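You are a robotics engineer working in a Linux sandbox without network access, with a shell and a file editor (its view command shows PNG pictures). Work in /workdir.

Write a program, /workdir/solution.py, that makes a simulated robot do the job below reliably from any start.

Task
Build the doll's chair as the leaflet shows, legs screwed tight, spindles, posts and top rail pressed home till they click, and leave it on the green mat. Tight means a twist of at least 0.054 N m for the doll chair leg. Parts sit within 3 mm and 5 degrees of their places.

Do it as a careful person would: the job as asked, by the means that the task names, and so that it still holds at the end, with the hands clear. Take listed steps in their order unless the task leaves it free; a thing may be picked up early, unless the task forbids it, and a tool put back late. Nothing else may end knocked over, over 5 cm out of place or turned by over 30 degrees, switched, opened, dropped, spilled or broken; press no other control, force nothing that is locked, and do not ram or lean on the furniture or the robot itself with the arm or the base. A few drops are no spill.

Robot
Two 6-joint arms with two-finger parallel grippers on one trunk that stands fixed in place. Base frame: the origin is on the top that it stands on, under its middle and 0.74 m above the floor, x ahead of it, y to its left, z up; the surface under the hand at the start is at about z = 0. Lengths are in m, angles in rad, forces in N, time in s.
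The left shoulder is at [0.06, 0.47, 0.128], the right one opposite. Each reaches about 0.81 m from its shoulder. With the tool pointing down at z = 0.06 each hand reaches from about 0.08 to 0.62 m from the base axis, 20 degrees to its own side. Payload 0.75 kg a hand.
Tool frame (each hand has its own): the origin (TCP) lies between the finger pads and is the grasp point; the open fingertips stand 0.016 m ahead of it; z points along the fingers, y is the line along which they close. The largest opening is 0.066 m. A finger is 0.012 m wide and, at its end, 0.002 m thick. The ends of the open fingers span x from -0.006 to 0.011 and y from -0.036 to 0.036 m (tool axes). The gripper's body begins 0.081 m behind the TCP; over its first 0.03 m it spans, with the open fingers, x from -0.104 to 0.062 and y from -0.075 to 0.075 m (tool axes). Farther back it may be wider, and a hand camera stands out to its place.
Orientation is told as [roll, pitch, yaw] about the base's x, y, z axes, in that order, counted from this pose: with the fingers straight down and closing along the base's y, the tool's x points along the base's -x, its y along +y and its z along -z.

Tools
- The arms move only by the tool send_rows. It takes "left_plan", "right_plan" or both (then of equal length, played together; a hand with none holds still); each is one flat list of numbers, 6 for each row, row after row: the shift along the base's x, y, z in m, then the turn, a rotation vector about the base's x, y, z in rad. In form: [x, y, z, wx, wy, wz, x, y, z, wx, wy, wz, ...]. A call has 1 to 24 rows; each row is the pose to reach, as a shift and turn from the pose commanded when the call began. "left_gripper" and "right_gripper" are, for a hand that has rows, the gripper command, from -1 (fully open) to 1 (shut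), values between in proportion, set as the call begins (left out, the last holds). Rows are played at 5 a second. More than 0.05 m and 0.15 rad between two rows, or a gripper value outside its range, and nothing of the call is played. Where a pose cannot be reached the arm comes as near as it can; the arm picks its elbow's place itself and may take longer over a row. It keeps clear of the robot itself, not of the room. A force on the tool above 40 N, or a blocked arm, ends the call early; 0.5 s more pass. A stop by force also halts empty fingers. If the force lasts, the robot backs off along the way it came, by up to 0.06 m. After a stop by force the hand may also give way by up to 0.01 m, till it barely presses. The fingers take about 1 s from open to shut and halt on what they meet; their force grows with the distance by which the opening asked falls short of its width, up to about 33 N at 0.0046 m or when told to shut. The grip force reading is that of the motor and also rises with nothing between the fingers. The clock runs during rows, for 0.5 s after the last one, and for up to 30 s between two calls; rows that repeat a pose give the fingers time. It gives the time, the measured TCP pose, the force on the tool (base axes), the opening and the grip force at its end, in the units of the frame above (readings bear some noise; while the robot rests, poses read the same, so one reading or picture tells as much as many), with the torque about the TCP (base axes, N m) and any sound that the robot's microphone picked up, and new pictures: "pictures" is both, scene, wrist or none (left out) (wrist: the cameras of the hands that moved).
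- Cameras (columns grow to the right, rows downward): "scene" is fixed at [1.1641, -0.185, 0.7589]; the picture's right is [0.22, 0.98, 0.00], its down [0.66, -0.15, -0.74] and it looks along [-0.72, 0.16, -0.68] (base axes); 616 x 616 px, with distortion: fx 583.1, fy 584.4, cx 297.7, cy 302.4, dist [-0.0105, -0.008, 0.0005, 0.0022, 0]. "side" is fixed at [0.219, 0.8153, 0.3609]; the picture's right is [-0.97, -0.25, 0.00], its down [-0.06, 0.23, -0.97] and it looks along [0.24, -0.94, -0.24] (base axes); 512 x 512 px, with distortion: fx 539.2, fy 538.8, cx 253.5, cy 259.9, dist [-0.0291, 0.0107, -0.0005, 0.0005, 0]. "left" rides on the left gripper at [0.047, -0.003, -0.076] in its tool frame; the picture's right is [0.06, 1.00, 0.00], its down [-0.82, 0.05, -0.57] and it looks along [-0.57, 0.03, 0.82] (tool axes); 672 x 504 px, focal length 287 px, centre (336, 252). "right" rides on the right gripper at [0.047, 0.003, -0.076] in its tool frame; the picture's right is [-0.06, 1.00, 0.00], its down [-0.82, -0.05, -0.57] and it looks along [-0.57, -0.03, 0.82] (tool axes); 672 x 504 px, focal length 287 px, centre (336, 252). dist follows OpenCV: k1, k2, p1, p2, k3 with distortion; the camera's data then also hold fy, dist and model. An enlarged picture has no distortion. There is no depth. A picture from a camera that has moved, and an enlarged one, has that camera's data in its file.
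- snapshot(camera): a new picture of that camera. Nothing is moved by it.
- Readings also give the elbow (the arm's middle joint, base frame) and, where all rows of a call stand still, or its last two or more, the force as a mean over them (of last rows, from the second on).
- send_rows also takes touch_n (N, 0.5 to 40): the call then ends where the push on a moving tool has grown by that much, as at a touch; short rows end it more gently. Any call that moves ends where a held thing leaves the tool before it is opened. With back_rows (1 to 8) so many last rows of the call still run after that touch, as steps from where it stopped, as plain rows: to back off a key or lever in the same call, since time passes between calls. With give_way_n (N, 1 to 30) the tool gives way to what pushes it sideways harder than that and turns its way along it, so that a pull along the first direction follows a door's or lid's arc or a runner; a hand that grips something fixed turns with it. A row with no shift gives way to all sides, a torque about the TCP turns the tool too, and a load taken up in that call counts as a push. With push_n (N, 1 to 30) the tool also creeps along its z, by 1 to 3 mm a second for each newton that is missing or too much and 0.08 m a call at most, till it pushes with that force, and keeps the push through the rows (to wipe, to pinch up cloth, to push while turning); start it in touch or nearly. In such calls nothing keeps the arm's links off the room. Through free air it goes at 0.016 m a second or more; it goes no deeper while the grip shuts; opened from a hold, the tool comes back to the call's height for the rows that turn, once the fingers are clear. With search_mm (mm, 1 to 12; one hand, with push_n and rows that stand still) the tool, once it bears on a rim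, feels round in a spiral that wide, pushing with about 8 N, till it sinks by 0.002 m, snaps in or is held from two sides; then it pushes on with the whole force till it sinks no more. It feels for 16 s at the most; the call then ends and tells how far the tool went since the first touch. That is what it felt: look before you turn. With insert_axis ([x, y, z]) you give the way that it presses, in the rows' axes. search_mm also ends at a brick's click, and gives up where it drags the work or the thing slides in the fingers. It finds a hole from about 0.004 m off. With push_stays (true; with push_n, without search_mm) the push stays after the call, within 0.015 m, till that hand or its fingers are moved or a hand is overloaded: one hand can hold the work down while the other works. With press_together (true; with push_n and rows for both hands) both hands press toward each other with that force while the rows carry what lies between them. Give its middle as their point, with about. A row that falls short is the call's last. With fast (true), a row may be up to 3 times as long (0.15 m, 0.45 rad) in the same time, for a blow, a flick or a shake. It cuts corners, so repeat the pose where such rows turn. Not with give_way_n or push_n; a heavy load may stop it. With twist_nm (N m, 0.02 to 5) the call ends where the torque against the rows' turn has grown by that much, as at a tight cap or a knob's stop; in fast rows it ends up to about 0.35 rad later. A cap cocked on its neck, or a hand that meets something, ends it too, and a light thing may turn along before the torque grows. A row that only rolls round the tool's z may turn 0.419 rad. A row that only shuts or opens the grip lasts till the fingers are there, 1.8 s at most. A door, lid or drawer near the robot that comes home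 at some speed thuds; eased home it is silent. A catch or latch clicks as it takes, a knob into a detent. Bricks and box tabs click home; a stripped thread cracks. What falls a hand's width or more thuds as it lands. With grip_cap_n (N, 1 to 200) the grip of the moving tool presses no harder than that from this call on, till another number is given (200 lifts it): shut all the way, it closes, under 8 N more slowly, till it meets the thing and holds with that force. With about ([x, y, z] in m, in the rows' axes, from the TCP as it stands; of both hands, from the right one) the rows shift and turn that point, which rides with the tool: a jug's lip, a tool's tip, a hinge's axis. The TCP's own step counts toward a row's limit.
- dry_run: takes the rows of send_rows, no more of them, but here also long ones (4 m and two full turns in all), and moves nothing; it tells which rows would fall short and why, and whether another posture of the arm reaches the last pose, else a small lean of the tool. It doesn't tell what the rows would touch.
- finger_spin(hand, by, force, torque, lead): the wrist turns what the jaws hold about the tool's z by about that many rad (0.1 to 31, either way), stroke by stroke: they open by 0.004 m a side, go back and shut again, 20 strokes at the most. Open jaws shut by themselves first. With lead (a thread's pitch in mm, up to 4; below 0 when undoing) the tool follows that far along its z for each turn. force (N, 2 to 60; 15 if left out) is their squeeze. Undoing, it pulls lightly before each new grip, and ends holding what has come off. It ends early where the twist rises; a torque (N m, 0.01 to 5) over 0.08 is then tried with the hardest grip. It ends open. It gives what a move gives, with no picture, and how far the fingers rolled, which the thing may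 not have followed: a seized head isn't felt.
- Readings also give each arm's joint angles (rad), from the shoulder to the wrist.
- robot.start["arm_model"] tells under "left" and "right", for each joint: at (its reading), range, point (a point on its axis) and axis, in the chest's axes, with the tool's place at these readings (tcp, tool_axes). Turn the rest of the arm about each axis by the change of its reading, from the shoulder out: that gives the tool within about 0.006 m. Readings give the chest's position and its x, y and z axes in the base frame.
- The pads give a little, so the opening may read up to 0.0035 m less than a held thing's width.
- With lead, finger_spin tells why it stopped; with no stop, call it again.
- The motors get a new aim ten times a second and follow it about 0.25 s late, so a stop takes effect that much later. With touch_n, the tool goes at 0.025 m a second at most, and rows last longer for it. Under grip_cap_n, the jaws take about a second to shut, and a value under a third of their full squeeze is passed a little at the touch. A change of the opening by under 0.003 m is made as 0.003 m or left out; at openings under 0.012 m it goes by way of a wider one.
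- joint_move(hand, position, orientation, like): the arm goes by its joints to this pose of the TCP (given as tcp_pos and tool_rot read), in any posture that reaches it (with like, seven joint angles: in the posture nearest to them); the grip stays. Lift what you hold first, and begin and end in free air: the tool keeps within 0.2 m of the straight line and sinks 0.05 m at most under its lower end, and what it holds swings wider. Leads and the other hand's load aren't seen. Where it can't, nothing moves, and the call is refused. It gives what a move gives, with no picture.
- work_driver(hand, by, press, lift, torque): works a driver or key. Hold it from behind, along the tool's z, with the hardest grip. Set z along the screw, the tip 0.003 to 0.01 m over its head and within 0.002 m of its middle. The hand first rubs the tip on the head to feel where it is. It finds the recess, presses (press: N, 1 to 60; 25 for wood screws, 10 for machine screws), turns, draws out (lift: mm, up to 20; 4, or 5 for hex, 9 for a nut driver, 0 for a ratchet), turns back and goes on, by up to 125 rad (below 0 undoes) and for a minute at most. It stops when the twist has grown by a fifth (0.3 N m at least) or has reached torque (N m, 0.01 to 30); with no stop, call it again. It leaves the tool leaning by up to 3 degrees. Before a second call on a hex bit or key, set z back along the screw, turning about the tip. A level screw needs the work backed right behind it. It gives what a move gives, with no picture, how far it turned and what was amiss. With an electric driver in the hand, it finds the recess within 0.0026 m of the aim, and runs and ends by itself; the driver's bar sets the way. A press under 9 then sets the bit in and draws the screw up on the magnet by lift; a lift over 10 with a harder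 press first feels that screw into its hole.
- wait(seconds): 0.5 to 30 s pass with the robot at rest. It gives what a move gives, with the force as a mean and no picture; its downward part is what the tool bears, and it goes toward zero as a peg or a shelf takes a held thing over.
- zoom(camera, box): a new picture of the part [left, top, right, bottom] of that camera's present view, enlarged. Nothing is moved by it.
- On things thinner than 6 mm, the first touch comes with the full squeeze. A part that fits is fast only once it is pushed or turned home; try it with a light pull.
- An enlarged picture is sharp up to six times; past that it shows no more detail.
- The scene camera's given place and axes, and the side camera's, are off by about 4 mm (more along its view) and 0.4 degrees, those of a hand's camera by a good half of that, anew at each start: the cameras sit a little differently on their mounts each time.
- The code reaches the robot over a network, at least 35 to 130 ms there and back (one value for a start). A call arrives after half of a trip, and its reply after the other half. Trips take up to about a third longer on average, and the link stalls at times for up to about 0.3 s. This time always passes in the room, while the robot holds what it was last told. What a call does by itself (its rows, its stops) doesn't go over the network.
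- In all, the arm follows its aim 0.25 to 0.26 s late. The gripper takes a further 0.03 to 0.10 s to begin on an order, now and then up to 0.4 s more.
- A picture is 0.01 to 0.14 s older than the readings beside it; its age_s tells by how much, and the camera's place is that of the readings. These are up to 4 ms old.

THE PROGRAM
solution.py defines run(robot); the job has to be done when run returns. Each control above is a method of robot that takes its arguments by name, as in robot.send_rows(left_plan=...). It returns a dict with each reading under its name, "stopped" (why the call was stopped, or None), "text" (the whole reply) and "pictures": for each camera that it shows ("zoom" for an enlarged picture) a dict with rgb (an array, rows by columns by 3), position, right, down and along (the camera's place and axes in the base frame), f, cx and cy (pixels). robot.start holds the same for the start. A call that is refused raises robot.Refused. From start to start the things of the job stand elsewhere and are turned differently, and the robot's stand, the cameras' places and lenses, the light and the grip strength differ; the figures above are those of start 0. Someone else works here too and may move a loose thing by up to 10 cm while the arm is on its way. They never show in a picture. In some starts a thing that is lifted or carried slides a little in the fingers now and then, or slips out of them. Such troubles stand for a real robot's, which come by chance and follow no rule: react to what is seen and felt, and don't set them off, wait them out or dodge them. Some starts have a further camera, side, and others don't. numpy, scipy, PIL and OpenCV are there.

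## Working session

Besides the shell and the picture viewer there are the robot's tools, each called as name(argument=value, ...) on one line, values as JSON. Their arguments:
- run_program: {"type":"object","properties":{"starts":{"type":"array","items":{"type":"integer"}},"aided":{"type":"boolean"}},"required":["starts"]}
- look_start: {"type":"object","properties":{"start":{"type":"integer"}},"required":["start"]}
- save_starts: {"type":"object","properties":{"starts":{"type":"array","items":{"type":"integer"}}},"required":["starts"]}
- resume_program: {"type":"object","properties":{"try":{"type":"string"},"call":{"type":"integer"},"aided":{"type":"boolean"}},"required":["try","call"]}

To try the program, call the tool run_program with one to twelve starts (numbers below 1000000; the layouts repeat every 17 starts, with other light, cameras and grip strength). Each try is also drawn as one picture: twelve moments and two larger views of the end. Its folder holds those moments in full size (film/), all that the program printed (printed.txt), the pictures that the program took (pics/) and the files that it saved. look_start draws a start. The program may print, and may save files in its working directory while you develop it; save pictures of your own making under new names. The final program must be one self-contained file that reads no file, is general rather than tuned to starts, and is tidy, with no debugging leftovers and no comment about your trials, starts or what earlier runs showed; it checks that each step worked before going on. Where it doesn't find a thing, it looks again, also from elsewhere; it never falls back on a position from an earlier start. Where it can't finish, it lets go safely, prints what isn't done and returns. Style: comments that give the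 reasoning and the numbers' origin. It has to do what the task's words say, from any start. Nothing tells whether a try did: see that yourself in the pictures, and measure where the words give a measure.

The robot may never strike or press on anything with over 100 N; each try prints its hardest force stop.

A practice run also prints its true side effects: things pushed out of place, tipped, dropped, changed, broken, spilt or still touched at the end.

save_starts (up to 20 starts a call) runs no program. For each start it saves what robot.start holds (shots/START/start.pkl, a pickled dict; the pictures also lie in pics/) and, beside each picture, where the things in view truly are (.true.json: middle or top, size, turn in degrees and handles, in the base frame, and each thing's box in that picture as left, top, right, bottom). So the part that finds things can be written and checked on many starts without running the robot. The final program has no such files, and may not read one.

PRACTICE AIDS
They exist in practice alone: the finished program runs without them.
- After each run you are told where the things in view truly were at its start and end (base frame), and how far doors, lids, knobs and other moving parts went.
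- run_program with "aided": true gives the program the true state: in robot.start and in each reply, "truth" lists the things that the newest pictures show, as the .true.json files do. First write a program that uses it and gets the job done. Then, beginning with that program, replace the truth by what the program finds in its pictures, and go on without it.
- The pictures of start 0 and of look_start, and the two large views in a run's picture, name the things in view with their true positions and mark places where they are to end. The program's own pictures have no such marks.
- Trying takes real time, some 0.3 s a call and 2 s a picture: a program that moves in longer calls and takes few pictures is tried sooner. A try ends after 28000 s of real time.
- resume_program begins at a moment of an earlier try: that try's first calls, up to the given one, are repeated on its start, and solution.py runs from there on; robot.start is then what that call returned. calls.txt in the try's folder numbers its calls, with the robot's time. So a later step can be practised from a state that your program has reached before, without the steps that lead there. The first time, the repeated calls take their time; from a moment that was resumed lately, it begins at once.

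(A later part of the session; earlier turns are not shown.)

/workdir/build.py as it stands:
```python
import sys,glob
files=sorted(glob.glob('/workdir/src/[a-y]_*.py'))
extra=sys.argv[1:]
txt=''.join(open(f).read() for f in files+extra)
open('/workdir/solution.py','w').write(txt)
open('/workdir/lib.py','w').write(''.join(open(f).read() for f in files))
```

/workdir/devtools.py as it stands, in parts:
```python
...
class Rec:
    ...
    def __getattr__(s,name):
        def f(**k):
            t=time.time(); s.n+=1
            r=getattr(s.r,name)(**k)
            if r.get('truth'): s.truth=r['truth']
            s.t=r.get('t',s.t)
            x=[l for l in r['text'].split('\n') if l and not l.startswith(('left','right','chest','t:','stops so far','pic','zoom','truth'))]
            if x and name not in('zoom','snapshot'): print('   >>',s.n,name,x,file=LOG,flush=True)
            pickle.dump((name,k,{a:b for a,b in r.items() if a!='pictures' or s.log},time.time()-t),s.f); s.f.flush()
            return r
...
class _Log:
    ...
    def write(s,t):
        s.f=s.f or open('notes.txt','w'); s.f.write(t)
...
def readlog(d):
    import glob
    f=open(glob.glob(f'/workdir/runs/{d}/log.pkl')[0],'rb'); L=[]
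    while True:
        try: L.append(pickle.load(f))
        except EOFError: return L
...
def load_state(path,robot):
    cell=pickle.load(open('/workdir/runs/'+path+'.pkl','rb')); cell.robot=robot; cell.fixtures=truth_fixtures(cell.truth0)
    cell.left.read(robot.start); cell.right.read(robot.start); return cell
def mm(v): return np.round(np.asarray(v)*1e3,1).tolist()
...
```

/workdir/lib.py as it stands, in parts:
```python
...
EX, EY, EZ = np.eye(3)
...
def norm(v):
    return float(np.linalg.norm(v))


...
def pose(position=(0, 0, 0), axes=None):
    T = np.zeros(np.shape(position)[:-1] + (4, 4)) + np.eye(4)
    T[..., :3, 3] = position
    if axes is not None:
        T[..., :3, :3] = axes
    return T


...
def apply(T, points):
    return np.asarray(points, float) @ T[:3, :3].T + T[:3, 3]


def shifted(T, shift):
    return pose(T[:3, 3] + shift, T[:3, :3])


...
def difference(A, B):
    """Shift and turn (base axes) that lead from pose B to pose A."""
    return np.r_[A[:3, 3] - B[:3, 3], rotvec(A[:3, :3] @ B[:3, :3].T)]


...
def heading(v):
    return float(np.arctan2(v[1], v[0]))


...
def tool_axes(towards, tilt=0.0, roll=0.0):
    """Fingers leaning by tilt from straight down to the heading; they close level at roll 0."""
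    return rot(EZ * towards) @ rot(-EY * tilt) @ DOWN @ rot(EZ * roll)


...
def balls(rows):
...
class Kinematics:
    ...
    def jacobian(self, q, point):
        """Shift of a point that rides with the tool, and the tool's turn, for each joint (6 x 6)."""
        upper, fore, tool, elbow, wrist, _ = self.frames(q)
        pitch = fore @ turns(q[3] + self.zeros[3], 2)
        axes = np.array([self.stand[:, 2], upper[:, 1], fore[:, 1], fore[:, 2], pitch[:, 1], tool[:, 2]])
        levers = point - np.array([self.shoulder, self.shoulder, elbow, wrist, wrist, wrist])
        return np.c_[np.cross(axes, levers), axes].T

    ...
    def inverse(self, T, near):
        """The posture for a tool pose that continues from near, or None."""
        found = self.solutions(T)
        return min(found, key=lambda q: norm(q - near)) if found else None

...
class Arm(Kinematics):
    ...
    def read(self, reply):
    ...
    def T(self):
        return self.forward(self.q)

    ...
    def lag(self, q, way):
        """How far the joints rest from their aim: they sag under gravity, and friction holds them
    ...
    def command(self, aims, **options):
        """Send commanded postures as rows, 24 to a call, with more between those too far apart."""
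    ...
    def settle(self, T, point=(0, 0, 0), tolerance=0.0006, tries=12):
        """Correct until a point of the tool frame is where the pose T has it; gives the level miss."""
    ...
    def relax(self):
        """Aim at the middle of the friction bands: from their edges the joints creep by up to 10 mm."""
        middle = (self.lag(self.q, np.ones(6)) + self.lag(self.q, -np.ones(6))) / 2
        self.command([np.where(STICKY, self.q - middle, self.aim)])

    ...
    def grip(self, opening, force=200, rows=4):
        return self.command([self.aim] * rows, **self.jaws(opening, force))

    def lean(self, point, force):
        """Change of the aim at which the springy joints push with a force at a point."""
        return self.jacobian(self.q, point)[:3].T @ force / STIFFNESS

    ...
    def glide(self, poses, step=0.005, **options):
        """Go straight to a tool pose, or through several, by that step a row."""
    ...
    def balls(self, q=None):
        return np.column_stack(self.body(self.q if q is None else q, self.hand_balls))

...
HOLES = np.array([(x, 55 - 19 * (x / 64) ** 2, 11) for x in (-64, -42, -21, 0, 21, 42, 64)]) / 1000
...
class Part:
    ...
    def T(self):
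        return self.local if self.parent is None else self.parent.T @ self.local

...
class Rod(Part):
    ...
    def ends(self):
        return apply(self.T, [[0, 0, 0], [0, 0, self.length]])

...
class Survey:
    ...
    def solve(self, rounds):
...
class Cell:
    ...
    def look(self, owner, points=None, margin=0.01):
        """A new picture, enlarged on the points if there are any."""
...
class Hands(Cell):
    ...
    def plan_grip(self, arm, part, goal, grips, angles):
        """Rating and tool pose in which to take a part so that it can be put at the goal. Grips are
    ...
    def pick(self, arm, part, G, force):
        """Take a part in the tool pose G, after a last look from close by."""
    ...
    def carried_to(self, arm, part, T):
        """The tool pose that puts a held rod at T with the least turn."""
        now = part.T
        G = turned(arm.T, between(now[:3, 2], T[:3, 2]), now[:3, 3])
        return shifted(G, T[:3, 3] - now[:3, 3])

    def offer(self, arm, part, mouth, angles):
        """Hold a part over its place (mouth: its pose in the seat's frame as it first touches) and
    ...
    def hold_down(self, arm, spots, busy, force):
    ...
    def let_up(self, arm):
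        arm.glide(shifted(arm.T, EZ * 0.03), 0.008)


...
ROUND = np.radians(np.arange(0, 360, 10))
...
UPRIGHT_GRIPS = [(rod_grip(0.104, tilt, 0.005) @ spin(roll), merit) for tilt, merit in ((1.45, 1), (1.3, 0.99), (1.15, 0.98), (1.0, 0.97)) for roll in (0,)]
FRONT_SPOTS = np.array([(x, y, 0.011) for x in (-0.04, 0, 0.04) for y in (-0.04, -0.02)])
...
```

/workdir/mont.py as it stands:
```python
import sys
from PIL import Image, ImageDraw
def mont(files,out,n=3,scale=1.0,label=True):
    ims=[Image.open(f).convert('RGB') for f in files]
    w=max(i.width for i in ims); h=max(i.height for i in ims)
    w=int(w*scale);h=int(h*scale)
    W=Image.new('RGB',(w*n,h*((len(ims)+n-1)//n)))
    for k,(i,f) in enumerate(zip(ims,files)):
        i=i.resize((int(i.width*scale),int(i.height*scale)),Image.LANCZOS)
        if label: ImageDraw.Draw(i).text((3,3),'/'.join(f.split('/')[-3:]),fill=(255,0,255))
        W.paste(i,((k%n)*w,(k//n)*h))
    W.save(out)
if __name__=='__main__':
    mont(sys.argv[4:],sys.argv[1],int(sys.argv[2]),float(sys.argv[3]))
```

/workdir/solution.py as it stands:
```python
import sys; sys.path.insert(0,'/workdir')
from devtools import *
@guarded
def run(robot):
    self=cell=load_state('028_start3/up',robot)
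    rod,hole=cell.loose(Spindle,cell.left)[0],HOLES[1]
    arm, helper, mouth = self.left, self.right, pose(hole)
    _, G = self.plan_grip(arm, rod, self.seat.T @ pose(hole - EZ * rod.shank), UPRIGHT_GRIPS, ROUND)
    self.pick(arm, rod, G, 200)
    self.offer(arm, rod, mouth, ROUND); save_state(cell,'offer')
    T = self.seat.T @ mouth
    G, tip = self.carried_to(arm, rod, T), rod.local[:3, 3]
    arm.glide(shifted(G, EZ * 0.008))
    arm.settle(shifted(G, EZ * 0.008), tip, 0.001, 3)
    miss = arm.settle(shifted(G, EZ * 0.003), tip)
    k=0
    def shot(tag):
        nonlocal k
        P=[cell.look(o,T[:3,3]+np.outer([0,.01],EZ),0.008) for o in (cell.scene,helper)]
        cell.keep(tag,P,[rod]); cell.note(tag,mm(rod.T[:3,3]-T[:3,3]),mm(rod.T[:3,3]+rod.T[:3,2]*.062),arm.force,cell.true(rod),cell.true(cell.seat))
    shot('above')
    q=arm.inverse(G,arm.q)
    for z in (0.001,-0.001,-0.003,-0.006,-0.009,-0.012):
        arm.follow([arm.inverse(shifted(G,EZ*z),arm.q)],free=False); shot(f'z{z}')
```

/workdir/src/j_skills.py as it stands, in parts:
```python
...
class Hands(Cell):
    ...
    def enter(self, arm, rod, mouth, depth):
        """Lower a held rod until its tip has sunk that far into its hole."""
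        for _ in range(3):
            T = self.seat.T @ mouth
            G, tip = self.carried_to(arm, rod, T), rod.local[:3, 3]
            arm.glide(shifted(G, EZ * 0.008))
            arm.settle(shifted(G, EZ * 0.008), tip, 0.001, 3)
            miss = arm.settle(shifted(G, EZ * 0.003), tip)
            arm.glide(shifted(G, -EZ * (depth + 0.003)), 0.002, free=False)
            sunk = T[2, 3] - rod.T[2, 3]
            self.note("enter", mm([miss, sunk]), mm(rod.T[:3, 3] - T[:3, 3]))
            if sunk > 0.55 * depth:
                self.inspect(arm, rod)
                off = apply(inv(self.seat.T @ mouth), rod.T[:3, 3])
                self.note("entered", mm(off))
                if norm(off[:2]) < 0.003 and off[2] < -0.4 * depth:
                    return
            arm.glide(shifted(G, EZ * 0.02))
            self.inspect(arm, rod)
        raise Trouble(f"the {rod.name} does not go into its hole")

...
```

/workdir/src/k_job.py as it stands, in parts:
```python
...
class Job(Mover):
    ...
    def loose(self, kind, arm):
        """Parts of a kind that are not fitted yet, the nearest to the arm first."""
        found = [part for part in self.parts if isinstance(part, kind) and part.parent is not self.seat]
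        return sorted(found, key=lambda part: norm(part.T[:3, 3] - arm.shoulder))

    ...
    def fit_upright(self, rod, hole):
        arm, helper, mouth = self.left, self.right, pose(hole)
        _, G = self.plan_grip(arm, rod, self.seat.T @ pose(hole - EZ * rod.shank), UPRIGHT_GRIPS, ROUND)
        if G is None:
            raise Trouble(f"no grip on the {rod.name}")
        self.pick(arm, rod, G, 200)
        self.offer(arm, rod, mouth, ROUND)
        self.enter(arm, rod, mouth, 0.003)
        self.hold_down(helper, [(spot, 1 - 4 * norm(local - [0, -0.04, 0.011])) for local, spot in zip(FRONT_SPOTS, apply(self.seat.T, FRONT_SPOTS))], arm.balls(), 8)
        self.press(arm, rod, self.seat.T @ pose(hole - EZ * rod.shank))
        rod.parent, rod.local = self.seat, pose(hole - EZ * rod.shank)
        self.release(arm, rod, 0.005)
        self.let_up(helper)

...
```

```bash
cd /workdir; cat runs/029_start3/notes.txt | cut -c1-220; rm -f view/a.png; python3 mont.py view/a.png 2 0.6 runs/029_start3/k*_above.jpg runs/029_start3/k*_z*.jpg
```

```text
[0 1031s] grip 1 0.92 1.0
[0 1031s] grip 0.99 1.0 1.0
[6 1050s] pick [2.8, 1.5, 0.6, 1.2, 1.7, 0.0] [0.77 0.81]
[10 1057s] opening 0.0074
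[16 1070s] work [0.3, -0.2, 0.0, 0.0, 0.0, -1.6] 0.69 0
[16 1070s] discs 13 [-0.4, 0.1, 1.8]
[17 1070s] held [-0.2, -1.2, 0.6, -8.9, 7.4, -3.9] [0.75 0.5  0.57]
[25 1076s] above [-0.1, 0.0, 3.9] [363.7, -36.7, 217.9] [0.7 1.1 2.8] ([0.361, -0.038, 0.217], 164.0, 0, [0.155, 0.279]) ([0.423, -0.051, 0.141], 36.0, 0, [0.13, 0.152])
[30 1078s] z0.001 [0.2, -0.5, 1.4] [363.9, -37.2, 215.4] [ 1.2 -0.9  3.3] ([0.361, -0.038, 0.214], 165.0, 0, [0.152, 0.276]) ([0.423, -0.051, 0.141], 36.0, 0, [0.13, 0.152])
[35 1079s] z-0.001 [0.4, -0.6, 0.8] [364.1, -37.1, 214.8] [ 1.7 -0.6  4. ] ([0.361, -0.038, 0.214], 165.0, 0, [0.152, 0.276]) ([0.423, -0.051, 0.141], 36.0, 0, [0.13, 0.152])
[40 1081s] z-0.003 [0.7, -1.0, 0.1] [364.6, -37.3, 214.1] [-1.4  1.3  5.2] ([0.361, -0.038, 0.213], 165.0, 0, [0.151, 0.275]) ([0.423, -0.051, 0.141], 36.0, 0, [0.13, 0.152])
[45 1082s] z-0.006 [1.1, -1.2, -0.5] [364.8, -37.2, 213.5] [ 1.8 -1.1  5.6] ([0.361, -0.038, 0.212], 166.0, 0, [0.15, 0.274]) ([0.423, -0.051, 0.141], 36.0, 0, [0.13, 0.152])
[50 1084s] z-0.009 [1.3, -1.6, -1.0] [364.8, -37.4, 213.0] [ 0.9 -1.5  6.2] ([0.361, -0.038, 0.212], 166.0, 0, [0.15, 0.274]) ([0.423, -0.051, 0.141], 36.0, 0, [0.13, 0.152])
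[55 1086s] z-0.012 [1.2, -2.2, -1.6] [364.8, -37.8, 212.4] [ 0.4 -1.1  8.9] ([0.361, -0.038, 0.211], 166.0, 0, [0.149, 0.273]) ([0.423, -0.051, 0.141], 36.0, 0, [0.13, 0.152])
```

View /workdir/view/a.png

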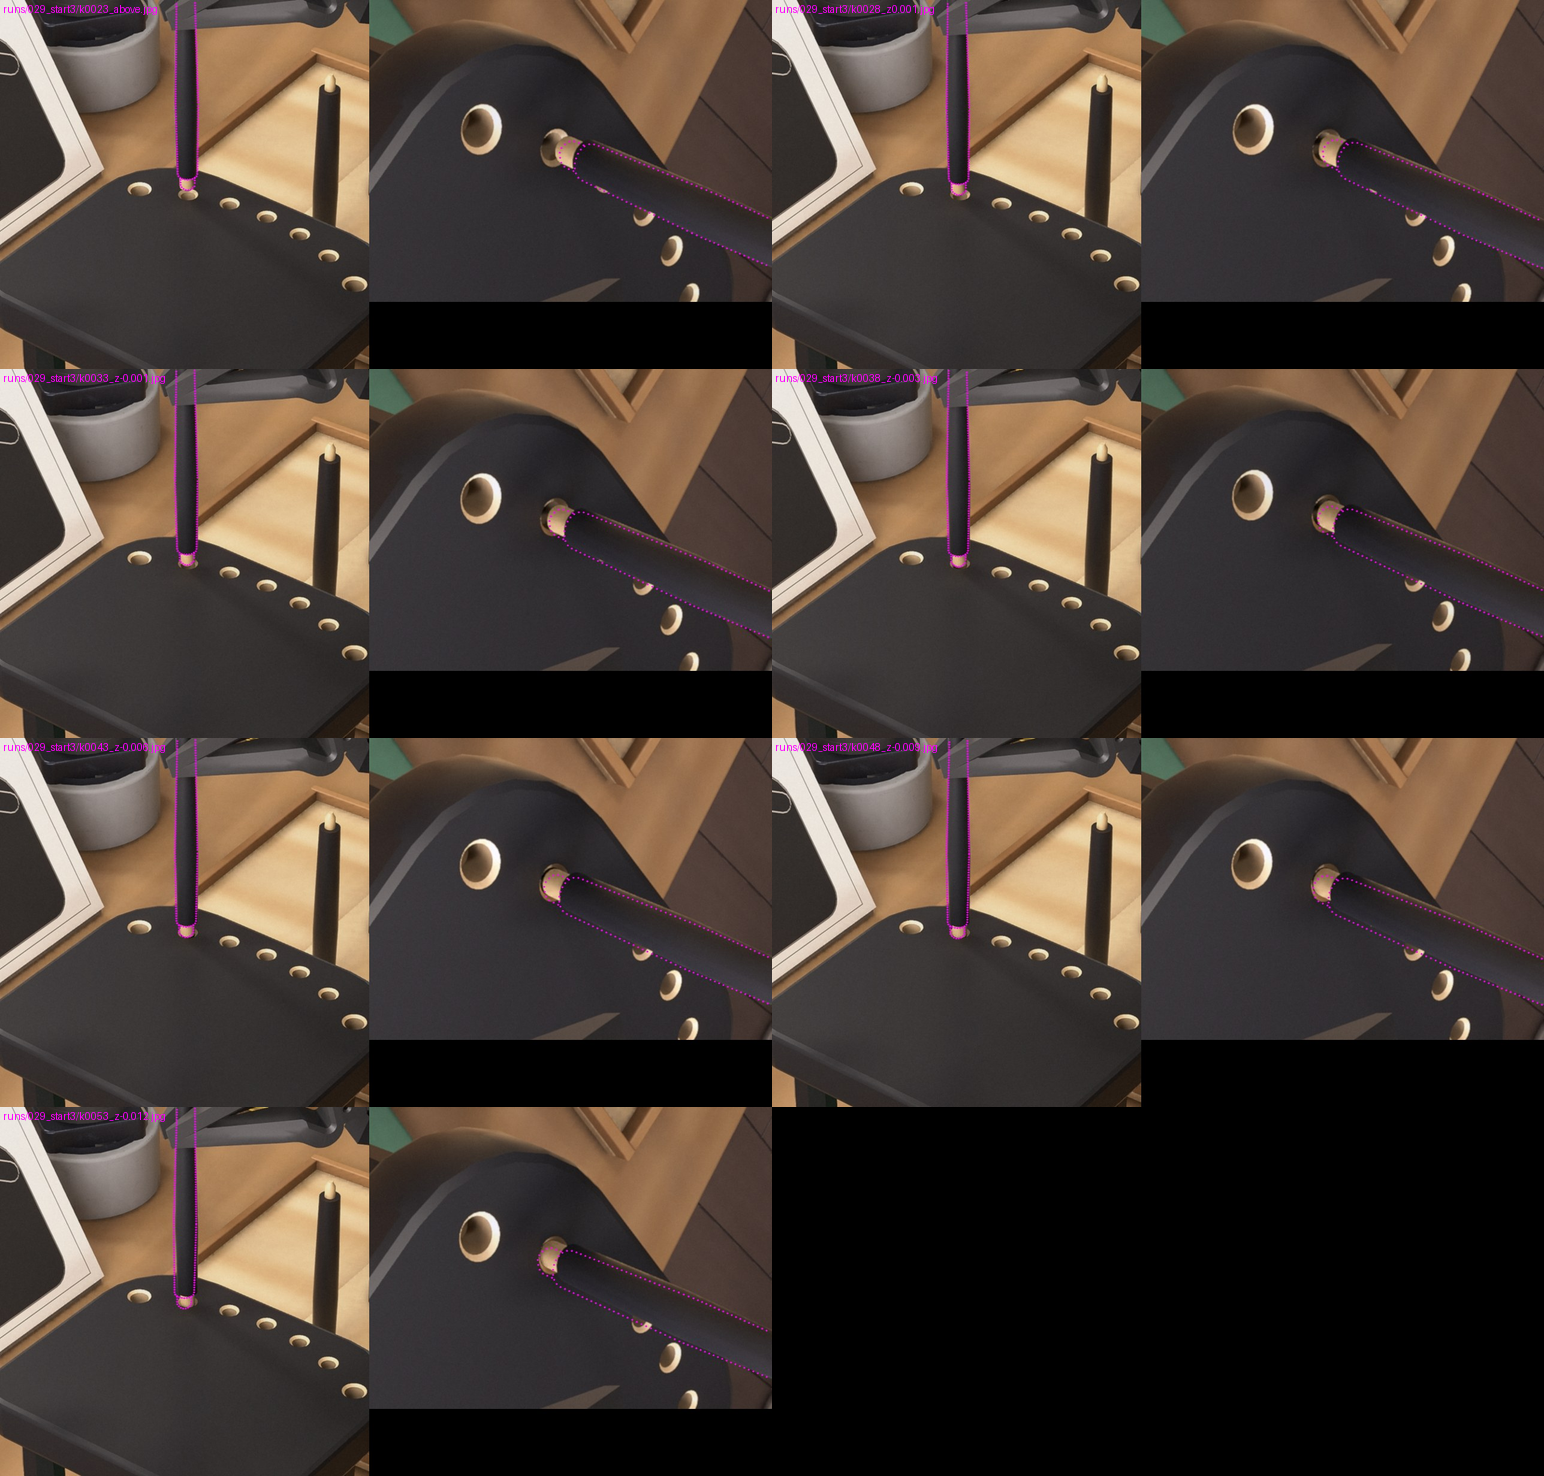

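```bash
cd /workdir; python3 - <<'E'
s=open('src/j_skills.py').read()
s=s.replace("if sunk > 0.55 * depth:","if sunk > depth - 0.002:").replace("if norm(off[:2]) < 0.003 and off[2] < -0.4 * depth:","if norm(off[:2]) < 0.003 and off[2] < 0.0024 - depth:")
open('src/j_skills.py','w').write(s)
s=open('src/k_job.py').read()
s=s.replace("self.enter(arm, rod, mouth, 0.003)","self.enter(arm, rod, mouth, 0.0)")
open('src/k_job.py','w').write(s)
E
python3 build.py; cat > e3.py <<'E'
import sys; sys.path.insert(0,'/workdir')
from devtools import *
@guarded
def run(robot):
    cell=load_state('028_start3/up',robot)
    for i in (1,2,3):
        cell.fit_upright(cell.loose(Spindle,cell.left)[0],HOLES[i])
E
cp e3.py solution.py
```

```text
(no output)
```

resume_program(try="028_start3", call=642, aided=true)

```text
start 3: the program ran to its end; ended at 1198 s after 155 calls; force stops 0; side effects: none; picture: runs/030_start3/film.png
truly, at the start (base frame, m): green mat top [0.435, -0.071, 0.005], turned -62.0 degrees; doll chair seat middle [0.435, -0.071, 0.016], turned -62.0 degrees; doll chair leg middle [0.753, -0.268, 0.074], turned 136.0 degrees; doll chair leg middle [0.688, -0.205, 0.074], turned 136.0 degrees; doll chair leg middle [0.701, -0.322, 0.074], turned 136.0 degrees; doll chair leg middle [0.636, -0.259, 0.074], turned 136.0 degrees; corner post middle [0.247, 0.079, 0.069], turned 128.0 degrees; thin spindle middle [0.328, 0.122, 0.069], turned 128.0 degrees; thin spindle middle [0.297, 0.162, 0.069], turned 128.0 degrees; thin spindle middle [0.211, 0.127, 0.069], turned 128.0 degrees; thin spindle middle [0.267, 0.202, 0.069], turned 128.0 degrees; thin spindle middle [0.236, 0.241, 0.069], turned 128.0 degrees; corner post middle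 [0.174, 0.175, 0.069], turned 128.0 degrees; top rail middle [0.579, -0.38, 0.021], turned 124.0 degrees; leaflet middle [0.165, -0.247, 0.133], turned 126.0 degrees; green mat middle [0.435, -0.071, 0.003], turned -62.0 degrees
truly, at the end (base frame, m): green mat top [0.434, -0.07, 0.005], turned -62.0 degrees; doll chair seat middle [0.421, -0.052, 0.141], turned 35.0 degrees; doll chair leg middle [0.356, -0.049, 0.071], turned -77.0 degrees; doll chair leg middle [0.402, -0.125, 0.071], turned 59.0 degrees; doll chair leg middle [0.497, -0.058, 0.071], turned 155.0 degrees; doll chair leg middle [0.441, 0.011, 0.071], turned -121.0 degrees; corner post middle [0.247, 0.079, 0.069], turned 128.0 degrees; thin spindle middle [0.328, 0.122, 0.069], turned 128.0 degrees; thin spindle middle [0.297, 0.162, 0.069], turned 128.0 degrees; thin spindle middle [0.211, 0.127, 0.069], turned 128.0 degrees; thin spindle middle [0.374, -0.021, 0.205], turned 127.0 degrees; thin spindle middle [0.36, -0.038, 0.205], turned 168.0 degrees; corner post middle [0.174, 0.175, 0.069], turned 128.0 degrees; top rail middle [0.546, -0.391, 0.021], turned 124.0 degrees; green mat middle [0.434, -0.07, 0.003], turned -62.0 degrees; spindle tray middle [0.227, 0.139, 0.008], turned 128.0 degrees
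FAIL Trouble('no free way for the left arm') ['run:7', 'fit_upright:1596', 'pick:1161', 'travel:994', 'route:498']
```

```bash
cd /workdir; cat runs/030_start3/notes.txt | cut -c1-230 | head -70
```

```text
[0 1031s] grip 1 0.92 1.0
[0 1031s] grip 0.99 1.0 1.0
[6 1051s] pick [2.9, 1.4, 0.7, 1.3, 1.7, 0.0] [0.79 0.81]
[10 1058s] opening 0.0075
[17 1071s] work [-0.0, -0.2, 0.0, 0.0, 0.0, -1.5] 0.68 0
[17 1071s] discs 12 [-0.3, 0.0, 1.3]
[18 1071s] held [-0.8, -0.9, 0.4, -8.5, 5.8, -7.5] [0.75 0.5  0.59]
[27 1084s] enter [0.1, -1.2] [0.5, -0.0, 1.2]
[29 1084s] work [0.5, 0.1, 0.0, 0.0, 0.0, -3.2] 0.69 0
[29 1084s] discs 10 [-0.3, 0.1, 3.3]
[30 1084s] held [0.2, -0.1, -0.4, 2.6, -1.3, -1.9] [0.73 0.48 0.57]
[30 1084s] entered [0.2, -0.5, 0.8]
[30 1084s] hold 0.97 [448.7, -82.7, 152.0]
[34 1093s] held down [0.7, 0.3, -0.1]
[37 1094s] press 0.0 [0.0, -0.2, -6.8, 7.3, 2.3, -1.1] [ 2.  -2.2  5. ] 0.0077 ([0.361, -0.037, 0.212], 166.0, 0, [0.15, 0.274]) ([0.423, -0.051, 0.141], 36.0, 0, [0.13, 0.152])
[40 1095s] press 2.5 [0.3, -0.7, -5.7, 7.4, 3.9, 4.3] [-1.5  1.2  6.8] 0.0077 ([0.361, -0.037, 0.211], 166.0, 0, [0.149, 0.273]) ([0.422, -0.051, 0.141], 36.0, 0, [0.13, 0.152])
[43 1097s] press 5.0 [0.1, -0.8, -5.0, 3.8, -0.7, 3.6] [-1.9  3.8  9. ] 0.0077 ([0.361, -0.037, 0.211], 166.0, 1, [0.148, 0.273]) ([0.422, -0.051, 0.141], 36.0, 0, [0.13, 0.152])
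[46 1098s] press 7.5 [0.1, -0.9, -4.4, 0.9, -4.2, 1.0] [-3.2  2.7 10.8] 0.0077 ([0.361, -0.037, 0.21], 167.0, 1, [0.148, 0.272]) ([0.422, -0.051, 0.141], 36.0, 0, [0.13, 0.152])
[49 1099s] press 10.0 [-0.4, -0.7, -4.1, -1.3, -6.2, -3.3] [-1.6  2.9 13.8] 0.0077 ([0.361, -0.037, 0.21], 167.0, 1, [0.148, 0.272]) ([0.422, -0.051, 0.141], 36.0, 0, [0.13, 0.152])
[52 1100s] press 12.5 [-0.4, -0.1, -3.6, -4.0, 2.2, 0.9] [-4.2  4.8 14.3] 0.0077 ([0.361, -0.038, 0.209], 167.0, 0, [0.147, 0.271]) ([0.422, -0.051, 0.141], 36.0, 0, [0.13, 0.152])
[55 1101s] press 15.0 [-0.9, 0.1, -3.3, -5.0, -0.2, -4.5] [-2.1  3.  16.2] 0.0077 ([0.361, -0.038, 0.209], 167.0, 1, [0.147, 0.271]) ([0.422, -0.051, 0.141], 36.0, 0, [0.13, 0.152])
[58 1102s] press 17.5 [-0.7, 0.1, -2.9, -5.9, 2.8, -2.9] [-2.6  1.2 18.4] 0.0077 ([0.361, -0.038, 0.209], 167.0, 1, [0.147, 0.271]) ([0.422, -0.051, 0.141], 36.0, 0, [0.13, 0.152])
[61 1104s] press 20.0 [-0.6, 0.2, -2.7, -3.1, 10.4, -1.6] [-1.5 -0.6 21.6] 0.0077 ([0.361, -0.038, 0.206], 167.0, 1, [0.143, 0.268]) ([0.422, -0.051, 0.141], 36.0, 0, [0.13, 0.152])
[64 1105s] press 22.5 [-0.3, 0.9, 1.2, -6.8, 4.8, 1.0] [ 1.4 -1.2 21.7] 0.0077 ([0.361, -0.038, 0.205], 168.0, 1, [0.143, 0.267]) ([0.422, -0.052, 0.141], 36.0, 0, [0.13, 0.152])
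[67 1106s] press 25.0 [-0.0, 0.5, 2.6, -6.4, -0.3, -1.5] [ 0.8 -1.5 22.7] 0.0077 ([0.361, -0.038, 0.205], 168.0, 0, [0.143, 0.267]) ([0.422, -0.052, 0.141], 36.0, 0, [0.13, 0.152])
[70 1107s] press 27.5 [0.2, 0.2, 3.2, -7.1, 4.6, 3.4] [ 0.  -0.6 24.5] 0.0077 ([0.36, -0.038, 0.205], 168.0, 0, [0.143, 0.267]) ([0.422, -0.052, 0.141], 36.0, 0, [0.13, 0.152])
[73 1108s] press 30.0 [1.0, -1.5, 8.3, -15.2, -3.5, 2.8] [ 2.  -2.1 23.3] 0.0083 ([0.36, -0.037, 0.205], 168.0, 1, [0.143, 0.267]) ([0.422, -0.051, 0.141], 36.0, 0, [0.13, 0.152])
[77 1111s] eased [1.2, -1.3, 8.5, -14.2, -6.9, 2.4] [ 0.1 -1.4 -1. ] ([0.36, -0.037, 0.205], 168.0, 1, [0.143, 0.267]) ([0.422, -0.052, 0.141], 36.0, 0, [0.13, 0.152])
[80 1117s] grip 1 1.0 0.73
[80 1117s] grip 0.99 1.0 0.64
[80 1117s] grip 0.98 1.0 0.49
[80 1117s] grip 0.97 1.0 0.43
[83 1122s] pick [2.7, 0.6, 1.0, -0.2, 0.0, 0.0] [0.61 0.81]
[86 1128s] opening 0.0074
[94 1149s] work [-0.6, -0.4, 0.0, 0.0, 0.0, -10.8] 0.67 0
[94 1149s] discs 11 [-0.4, -0.0, 9.2]
[95 1149s] held [0.3, -0.1, 0.2, -1.4, 1.7, -5.4] [0.73 0.55 0.59]
[101 1158s] enter [0.5, 1.6] [-0.4, -0.5, -1.6]
[103 1158s] work [0.3, -0.1, 0.0, 0.0, 0.0, -8.7] 0.65 0
[103 1158s] discs 10 [-0.5, -0.1, 9.7]
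[104 1158s] held [0.6, 0.2, -0.6, 9.3, -3.8, -6.0] [0.76 0.56 0.61]
[104 1158s] entered [0.3, -0.3, -2.2]
[104 1158s] hold 0.97 [447.5, -83.3, 152.0]
[109 1174s] held down [-0.1, -0.1, 0.1]
[112 1175s] press 0.0 [-0.8, 0.4, -5.5, 12.8, -8.7, -2.2] [ 6.6 -3.8  8.8] 0.0074 ([0.374, -0.021, 0.211], 124.0, 0, [0.149, 0.273]) ([0.421, -0.052, 0.141], 35.0, 0, [0.13, 0.152])
[115 1176s] press 2.5 [-0.7, 0.6, -5.3, 12.7, -9.4, -4.1] [ 6.6 -3.9  9.2] 0.0074 ([0.374, -0.021, 0.211], 125.0, 0, [0.149, 0.273]) ([0.421, -0.052, 0.141], 35.0, 0, [0.13, 0.152])
[118 1178s] press 5.0 [1.2, 1.0, -4.4, 4.8, -0.4, 1.0] [ 2.9 -3.2 11.2] 0.0074 ([0.373, -0.021, 0.21], 125.0, 1, [0.148, 0.272]) ([0.421, -0.052, 0.141], 35.0, 0, [0.13, 0.152])
[121 1179s] press 7.5 [1.6, 0.7, -4.2, 0.6, 5.4, 1.2] [ 1.3 -2.5 13. ] 0.0074 ([0.372, -0.021, 0.21], 125.0, 1, [0.148, 0.272]) ([0.421, -0.052, 0.141], 35.0, 0, [0.13, 0.152])
[124 1180s] press 10.0 [1.6, 0.4, -4.0, -2.2, 6.5, 1.1] [-1.4  0.1 13.8] 0.0074 ([0.372, -0.021, 0.21], 125.0, 1, [0.147, 0.272]) ([0.421, -0.052, 0.141], 35.0, 0, [0.13, 0.152])
[127 1181s] press 12.5 [1.6, 0.3, -3.6, -6.3, 4.1, 0.8] [-4.3  2.5 15.5] 0.0074 ([0.372, -0.021, 0.209], 125.0, 1, [0.147, 0.271]) ([0.421, -0.052, 0.141], 35.0, 0, [0.13, 0.152])
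[130 1182s] press 15.0 [1.1, 0.0, -3.3, -6.7, 3.0, 1.7] [-5.8  2.3 17.9] 0.0074 ([0.373, -0.021, 0.209], 125.0, 1, [0.147, 0.271]) ([0.421, -0.052, 0.141], 35.0, 0, [0.13, 0.152])
[133 1184s] press 17.5 [0.1, -0.6, -2.5, -9.3, 1.4, -1.4] [-3.3  1.2 20.5] 0.0074 ([0.373, -0.02, 0.209], 126.0, 1, [0.147, 0.271]) ([0.421, -0.052, 0.141], 35.0, 0, [0.13, 0.152])
   >> 134 send_rows ['heard: snap']
[136 1185s] press 20.0 [-0.9, -0.5, 1.7, -12.3, 5.4, 0.0] [ 2.4 -1.9 24. ] 0.0077 ([0.374, -0.02, 0.205], 126.0, 1, [0.143, 0.267]) ([0.421, -0.052, 0.141], 35.0, 0, [0.13, 0.152])
[139 1186s] press 22.5 [-0.8, -0.4, 1.9, -12.0, 6.3, 0.1] [ 2.5 -1.9 24. ] 0.0075 ([0.374, -0.02, 0.205], 126.0, 0, [0.143, 0.267]) ([0.421, -0.052, 0.141], 35.0, 0, [0.13, 0.152])
[142 1187s] press 25.0 [-0.7, -0.4, 6.3, -11.9, 6.9, -0.1] [ 2.6 -1.5 24.9] 0.0078 ([0.374, -0.02, 0.205], 126.0, 0, [0.143, 0.267]) ([0.421, -0.052, 0.141], 35.0, 0, [0.13, 0.152])
[145 1188s] press 27.5 [-0.9, 0.0, 9.7, -17.3, -1.1, -0.5] [ 2.1 -1.9 24.5] 0.008 ([0.374, -0.021, 0.205], 126.0, 0, [0.143, 0.267]) ([0.421, -0.052, 0.141], 35.0, 0, [0.13, 0.152])
[148 1189s] press 30.0 [-1.2, 0.7, 15.2, -20.2, -4.7, 2.8] [ 1.9  0.2 23.2] 0.0083 ([0.374, -0.021, 0.205], 126.0, 0, [0.143, 0.267]) ([0.421, -0.052, 0.141], 35.0, 0, [0.13, 0.152])
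[152 1192s] eased [-1.0, 0.6, 16.5, -20.4, -6.5, 1.0] [ 2.2 -1.4 -3. ] ([0.374, -0.021, 0.205], 127.0, 0, [0.143, 0.267]) ([0.422, -0.052, 0.141], 35.0, 0, [0.13, 0.152])
[155 1198s] grip 1 0.27 0.43
[155 1198s] grip 0.99 0.29 0.33
[155 1198s] grip 0.97 0.32 0.23
```

```bash
cd /workdir
python3 - <<'E'
s=open('devtools.py').read()
s=s.replace("            if x and name not in('zoom','snapshot'): print","            if name in('zoom','snapshot'): x=[l for l in x if 'heard' in l]\n            if x: print")
open('devtools.py','w').write(s)
E
python3 - <<'E'
import sys; sys.path.insert(0,'/workdir')
from devtools import *
L=readlog('030_start3')
for i,(n,k,r,dt) in enumerate(L):
    if 'heard' in r.get('text',''): print(i,n,[k for k in r if not k.startswith(('left','right'))],r.get('heard'),r['text'][-200:].replace('\n','|')[:100]); print(r.get('left_grasp_force'))
print([L[i][2].get('left_grasp_force') for i in range(5,20)])
E
cat > e3.py <<'E'
import sys; sys.path.insert(0,'/workdir')
from devtools import *
def press(self,arm,G,point,forces,part):
    q, trim = arm.inverse(G, arm.q), np.zeros(6)
    rest = q - arm.lag(q, arm.way)
    for force in forces:
        reply = arm.command([rest + trim + arm.lean(point, -EZ * force)])
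        miss = difference(G, arm.T)
        self.note("press", force, mm(miss), arm.force, arm.opening, self.true(part))
        if "snap" in reply["text"]: break
        trim += 0.6 * np.linalg.solve(arm.jacobian(arm.q, arm.T[:3, 3]), miss * [1, 1, 0, 1, 1, 1])
    arm.command([rest + share * (arm.aim - rest) for share in (0.66, 0.33, 0)])
    arm.relax()
    self.note("eased", mm(difference(G, arm.T)), arm.force, self.true(part), self.true(self.seat))
@guarded
def run(robot):
  self=cell=load_state('028_start3/up',robot)
  for K,i in ((Spindle,1),(Post,6)):
    rod,hole=cell.loose(K,cell.left)[0],HOLES[i]
    arm, helper, mouth = self.left, self.right, pose(hole)
    _, G = self.plan_grip(arm, rod, self.seat.T @ pose(hole - EZ * rod.shank), UPRIGHT_GRIPS[1:2], ROUND)
    self.pick(arm, rod, G, 200)
    self.offer(arm, rod, mouth, ROUND)
    self.enter(arm, rod, mouth, 0.0)
    self.hold_down(helper, [(spot, 1 - 4 * norm(local - [0, -0.04, 0.011])) for local, spot in zip(FRONT_SPOTS, apply(self.seat.T, FRONT_SPOTS))], arm.balls(), 8)
    G=self.carried_to(arm, rod, self.seat.T @ pose(hole - EZ * 0.004))
    press(self,arm,G,G[:3,3],(3,6,9,12),rod)
    rod.parent, rod.local = self.seat, pose(hole - EZ * 0.004)
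    arm.grip(arm.opening+0.005); cell.note('open',cell.true(rod))
    top=rod.ends[1]; axes=tool_axes(heading(arm.T[:3,2]),1.3); G=pose(top-axes@[0.013,0,0.002],axes)
    arm.glide(shifted(G,EZ*.012)); arm.grip(0,200,6); arm.settle(shifted(G,EZ*.005),tolerance=.001,tries=4); cell.note('over',cell.true(rod))
    cell.keep('over',[cell.look(cell.scene,top,0.03),cell.look(arm,top,0.02)])
    arm.glide(G,0.002,free=False); cell.note('touch',mm(difference(G,arm.T)),arm.force)
    press(self,arm,G,top,np.arange(3,34,3),rod)
    cell.keep('done',[cell.look(cell.scene,top,0.03),cell.look(arm,top,0.02)])
    rod.local = pose(hole - EZ * 0.008)
    arm.glide(shifted(G,EZ*.03)); cell.let_up(helper); cell.note('end',cell.true(rod),cell.true(cell.seat))
E
cp e3.py solution.py
```

```text
134 send_rows ['stopped', 'text', 't', 'chest position', 'chest axes', 'heard', 'truth'] snap , -0.38, 0.399]|left joints allow a turn about the tool's z of: [1.222, -4.712]|chest position: [-0.
33.3
[None, None, 0.0, 0.0, 0.0, 33.5, 33.3, 32.9, 33.4, 33.2, 33.0, None, None, None, 32.9]
```

resume_program(try="028_start3", call=642, aided=true)

```text
start 3: the program ran to its end; ended at 1243 s after 168 calls; force stops 0; side effects: none; picture: runs/031_start3/film.png
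truly, at the start (base frame, m): green mat top [0.435, -0.071, 0.005], turned -62.0 degrees; doll chair seat middle [0.435, -0.071, 0.016], turned -62.0 degrees; doll chair leg middle [0.753, -0.268, 0.074], turned 136.0 degrees; doll chair leg middle [0.688, -0.205, 0.074], turned 136.0 degrees; doll chair leg middle [0.701, -0.322, 0.074], turned 136.0 degrees; doll chair leg middle [0.636, -0.259, 0.074], turned 136.0 degrees; corner post middle [0.247, 0.079, 0.069], turned 128.0 degrees; thin spindle middle [0.328, 0.122, 0.069], turned 128.0 degrees; thin spindle middle [0.297, 0.162, 0.069], turned 128.0 degrees; thin spindle middle [0.211, 0.127, 0.069], turned 128.0 degrees; thin spindle middle [0.267, 0.202, 0.069], turned 128.0 degrees; thin spindle middle [0.236, 0.241, 0.069], turned 128.0 degrees; corner post middle [0.174, 0.175, 0.069], turned 128.0 degrees; top rail middle [0.579, -0.38, 0.021], turned 124.0 degrees; leaflet middle [0.165, -0.247, 0.133], turned 126.0 degrees; green mat middle [0.435, -0.071, 0.003], turned -62.0 degrees
truly, at the end (base frame, m): green mat top [0.434, -0.07, 0.005], turned -62.0 degrees; doll chair seat middle [0.422, -0.052, 0.141], turned 35.0 degrees; doll chair leg middle [0.356, -0.05, 0.071], turned -77.0 degrees; doll chair leg middle [0.402, -0.125, 0.071], turned 59.0 degrees; doll chair leg middle [0.497, -0.058, 0.071], turned 155.0 degrees; doll chair leg middle [0.441, 0.011, 0.071], turned -121.0 degrees; corner post middle [0.247, 0.079, 0.069], turned 128.0 degrees; thin spindle middle [0.328, 0.122, 0.069], turned 128.0 degrees; thin spindle middle [0.297, 0.162, 0.069], turned 128.0 degrees; thin spindle middle [0.211, 0.127, 0.069], turned 128.0 degrees; thin spindle middle [0.267, 0.202,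 0.069], turned 128.0 degrees; thin spindle middle [0.361, -0.038, 0.205], turned 169.0 degrees; corner post middle [0.453, 0.014, 0.205], turned 26.0 degrees; top rail middle [0.546, -0.391, 0.021], turned 124.0 degrees; green mat middle [0.434, -0.07, 0.003], turned -62.0 degrees; leaflet middle [0.165, -0.247, 0.133], turned 126.0 degrees
```

```bash
cd /workdir; cat runs/031_start3/notes.txt | grep -v "work\|discs" | cut -c1-200 | head -70
```

```text
[0 1031s] grip 0.99 1.0 1.0
[6 1050s] pick [2.9, 1.4, 0.7, 1.3, 1.8, 0.0] [0.77 0.81]
[10 1057s] opening 0.0075
[17 1070s] held [-0.8, -1.3, 0.7, -11.9, 10.2, -5.5] [0.75 0.49 0.58]
[31 1089s] enter [0.8, -0.4] [0.7, -1.3, 0.4]
[34 1089s] held [0.7, -0.5, -0.8, -2.7, -9.6, -4.3] [0.74 0.48 0.59]
[34 1089s] entered [0.0, -2.4, -0.4]
[34 1089s] hold 0.97 [448.6, -82.7, 152.0]
[38 1098s] held down [0.4, -0.2, -0.0]
[40 1099s] press 3 [0.2, -0.0, -1.9, 7.7, 4.8, 0.1] [-0.8  0.4  6.6] 0.0077 ([0.361, -0.038, 0.211], 169.0, 0, [0.149, 0.273])
[42 1100s] press 6 [-0.5, -0.7, -1.1, 0.1, -5.5, -5.7] [-3.2  2.1  7.2] 0.0077 ([0.361, -0.037, 0.21], 169.0, 0, [0.148, 0.273])
[44 1101s] press 9 [-0.3, -0.8, -0.7, -2.4, -4.6, -3.5] [-2.6  2.2 11.3] 0.0077 ([0.361, -0.037, 0.21], 169.0, 0, [0.148, 0.272])
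[46 1102s] press 12 [-0.3, -0.8, -0.1, -5.2, 3.4, 0.8] [-1.4  1.2 14.5] 0.0077 ([0.361, -0.037, 0.21], 169.0, 0, [0.148, 0.272])
[50 1104s] eased [-0.4, -0.5, -0.1, -2.7, 1.6, 2.5] [ 1.  -1.5 -0.7] ([0.361, -0.037, 0.21], 169.0, 1, [0.148, 0.272]) ([0.422, -0.051, 0.141], 36.0, 0, [0.13, 0.152])
[52 1106s] open ([0.361, -0.037, 0.21], 169.0, 1, [0.148, 0.272])
[58 1115s] over ([0.361, -0.037, 0.21], 169.0, 1, [0.148, 0.272])
[61 1116s] touch [0.2, 0.6, -1.4, 4.6, 7.0, 2.6] [ 0.9 -1.3  3.3]
[63 1117s] press 3 [0.2, 0.1, 2.4, -2.0, -8.4, 1.7] [-3.6  2.4  3.1] 0.0 ([0.361, -0.037, 0.21], 169.0, 1, [0.148, 0.272])
[65 1118s] press 6 [0.1, 0.2, 2.4, -2.1, 1.1, 4.1] [-0.7  1.1  6.4] 0.0 ([0.361, -0.037, 0.21], 169.0, 1, [0.148, 0.272])
[67 1120s] press 9 [-1.8, 0.2, 2.3, 1.2, 1.5, -4.8] [ 5.  -3.7 11.6] 0.0 ([0.362, -0.037, 0.21], 170.0, 1, [0.148, 0.272])
[69 1121s] press 12 [-1.1, -0.5, 2.3, 2.6, 6.5, -4.9] [ 2.4 -2.1 13. ] 0.0 ([0.362, -0.037, 0.21], 170.0, 1, [0.147, 0.272])
[71 1122s] press 15 [-0.9, -1.1, 3.2, -3.3, -3.6, -6.4] [ 0.5  0.8 15.5] 0.0 ([0.362, -0.037, 0.209], 170.0, 1, [0.147, 0.271])
[73 1123s] press 18 [-0.1, -0.8, 3.1, -4.0, 11.3, 0.8] [-0.2 -0.2 18.2] 0.0 ([0.361, -0.037, 0.209], 170.0, 1, [0.147, 0.271])
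   >> 74 send_rows ['heard: snap']
[75 1124s] press 21 [-0.4, -0.8, 6.9, -12.2, 0.5, 0.5] [ 0.9 -0.8 17.3] 0.0 ([0.361, -0.037, 0.205], 170.0, 1, [0.143, 0.267])
[79 1126s] eased [0.1, 0.1, 6.5, -5.7, -7.5, 3.4] [ 0.1 -1.2 -0.4] ([0.361, -0.037, 0.205], 169.0, 1, [0.143, 0.267]) ([0.422, -0.051, 0.141], 36.0, 0, [0.13, 0.152])
[85 1131s] end ([0.361, -0.037, 0.205], 169.0, 1, [0.143, 0.267]) ([0.422, -0.051, 0.141], 36.0, 0, [0.13, 0.152])
[85 1131s] grip 0.99 1.0 1.0
[91 1153s] pick [2.9, 0.5, 1.0, 2.3, 4.8, 0.0] [0.65 0.74]
[94 1159s] opening 0.011
[104 1189s] held [0.8, 1.3, 0.6, 2.5, 7.0, 16.7] [0.64 0.45 0.5 ]
[110 1199s] enter [0.6, -0.5] [0.1, -1.9, 0.5]
[113 1199s] held [0.4, 1.5, -0.5, 16.1, -2.5, -23.8] [0.67 0.45 0.51]
[113 1199s] entered [0.1, -0.3, -0.0]
[113 1199s] hold 0.97 [448.2, -82.9, 152.0]
[117 1209s] held down [0.3, -0.1, -0.1]
[119 1210s] press 3 [-0.2, 1.5, -2.4, 4.5, 1.4, 0.4] [-1.   0.6  6.7] 0.0109 ([0.453, 0.014, 0.212], 26.0, 1, [0.15, 0.274])
[121 1210s] press 6 [-0.3, 1.3, -1.7, 5.4, 1.3, 0.5] [ 4.7 -2.3 11.1] 0.0109 ([0.453, 0.014, 0.211], 26.0, 1, [0.149, 0.273])
[123 1212s] press 9 [0.1, 1.5, -0.6, 4.4, 1.4, 0.7] [ 2.6 -2.5 13. ] 0.0109 ([0.453, 0.014, 0.21], 26.0, 1, [0.148, 0.272])
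[125 1213s] press 12 [0.3, 1.1, -0.3, 2.7, 4.0, 3.0] [ 6.3 -3.6 15.7] 0.0109 ([0.453, 0.015, 0.21], 26.0, 1, [0.148, 0.272])
[129 1215s] eased [0.3, 1.1, -0.4, 2.3, 1.2, 2.6] [ 2.3 -2.2  0.1] ([0.453, 0.015, 0.21], 26.0, 0, [0.148, 0.272]) ([0.422, -0.052, 0.141], 35.0, 0, [0.13, 0.152])
[131 1217s] open ([0.453, 0.015, 0.21], 26.0, 0, [0.148, 0.272])
[135 1223s] over ([0.453, 0.014, 0.21], 26.0, 0, [0.148, 0.272])
[138 1225s] touch [0.5, -0.2, -0.3, 0.7, 4.2, 3.4] [12.6 -6.9  1.4]
[140 1226s] press 3 [0.7, -0.1, 1.5, -1.7, 1.8, 3.2] [10.8 -5.   1.3] 0.0 ([0.453, 0.014, 0.21], 26.0, 0, [0.148, 0.272])
[142 1227s] press 6 [0.4, 0.3, 2.0, -3.4, 2.8, -2.6] [ 9.4 -4.6  6.1] 0.0 ([0.453, 0.014, 0.21], 26.0, 1, [0.148, 0.272])
[144 1228s] press 9 [0.7, 0.0, 2.0, -5.4, 3.0, -2.7] [ 4.  -2.8  6.8] 0.0 ([0.453, 0.014, 0.21], 26.0, 0, [0.148, 0.272])
[146 1230s] press 12 [1.2, -0.1, 2.0, -5.6, 1.8, 3.1] [ 0.2 -0.6  6.1] 0.0 ([0.452, 0.014, 0.21], 26.0, 1, [0.148, 0.272])
[148 1230s] press 15 [1.2, -0.2, 2.1, -6.5, 2.4, 3.1] [ 4.7 -2.4 10.6] 0.0 ([0.452, 0.014, 0.21], 26.0, 1, [0.148, 0.272])
[150 1232s] press 18 [1.3, -0.3, 2.1, -6.3, 4.6, 1.5] [-1.1  0.4 12. ] 0.0 ([0.452, 0.014, 0.21], 26.0, 1, [0.148, 0.272])
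[152 1232s] press 21 [1.3, -0.2, 2.1, -3.9, 8.1, 4.2] [ 0.5 -1.4 16.2] 0.0 ([0.452, 0.014, 0.21], 26.0, 1, [0.148, 0.272])
[154 1234s] press 24 [1.4, -0.3, 2.4, -6.6, 2.4, 3.2] [-4.8  1.7 17.1] 0.0 ([0.452, 0.014, 0.209], 26.0, 1, [0.147, 0.271])
[156 1234s] press 27 [1.2, -0.3, 3.1, -6.8, 0.3, 3.0] [-4.7  1.6 18.9] 0.0 ([0.452, 0.014, 0.209], 26.0, 1, [0.147, 0.271])
   >> 157 send_rows ['heard: snap']
[158 1236s] press 30 [-0.2, -0.2, 6.9, -12.2, -4.4, -0.6] [ 3.6 -1.3 23.3] 0.0 ([0.453, 0.014, 0.205], 26.0, 0, [0.143, 0.267])
[162 1238s] eased [0.9, -0.5, 3.4, -2.2, -3.3, -0.1] [ 9.4 -5.2  1.6] ([0.453, 0.015, 0.205], 26.0, 0, [0.143, 0.267]) ([0.422, -0.052, 0.141], 35.0, 0, [0.13, 0.152])
[168 1243s] end ([0.453, 0.014, 0.205], 26.0, 0, [0.143, 0.267]) ([0.422, -0.052, 0.141], 35.0, 0, [0.13, 0.152])
```

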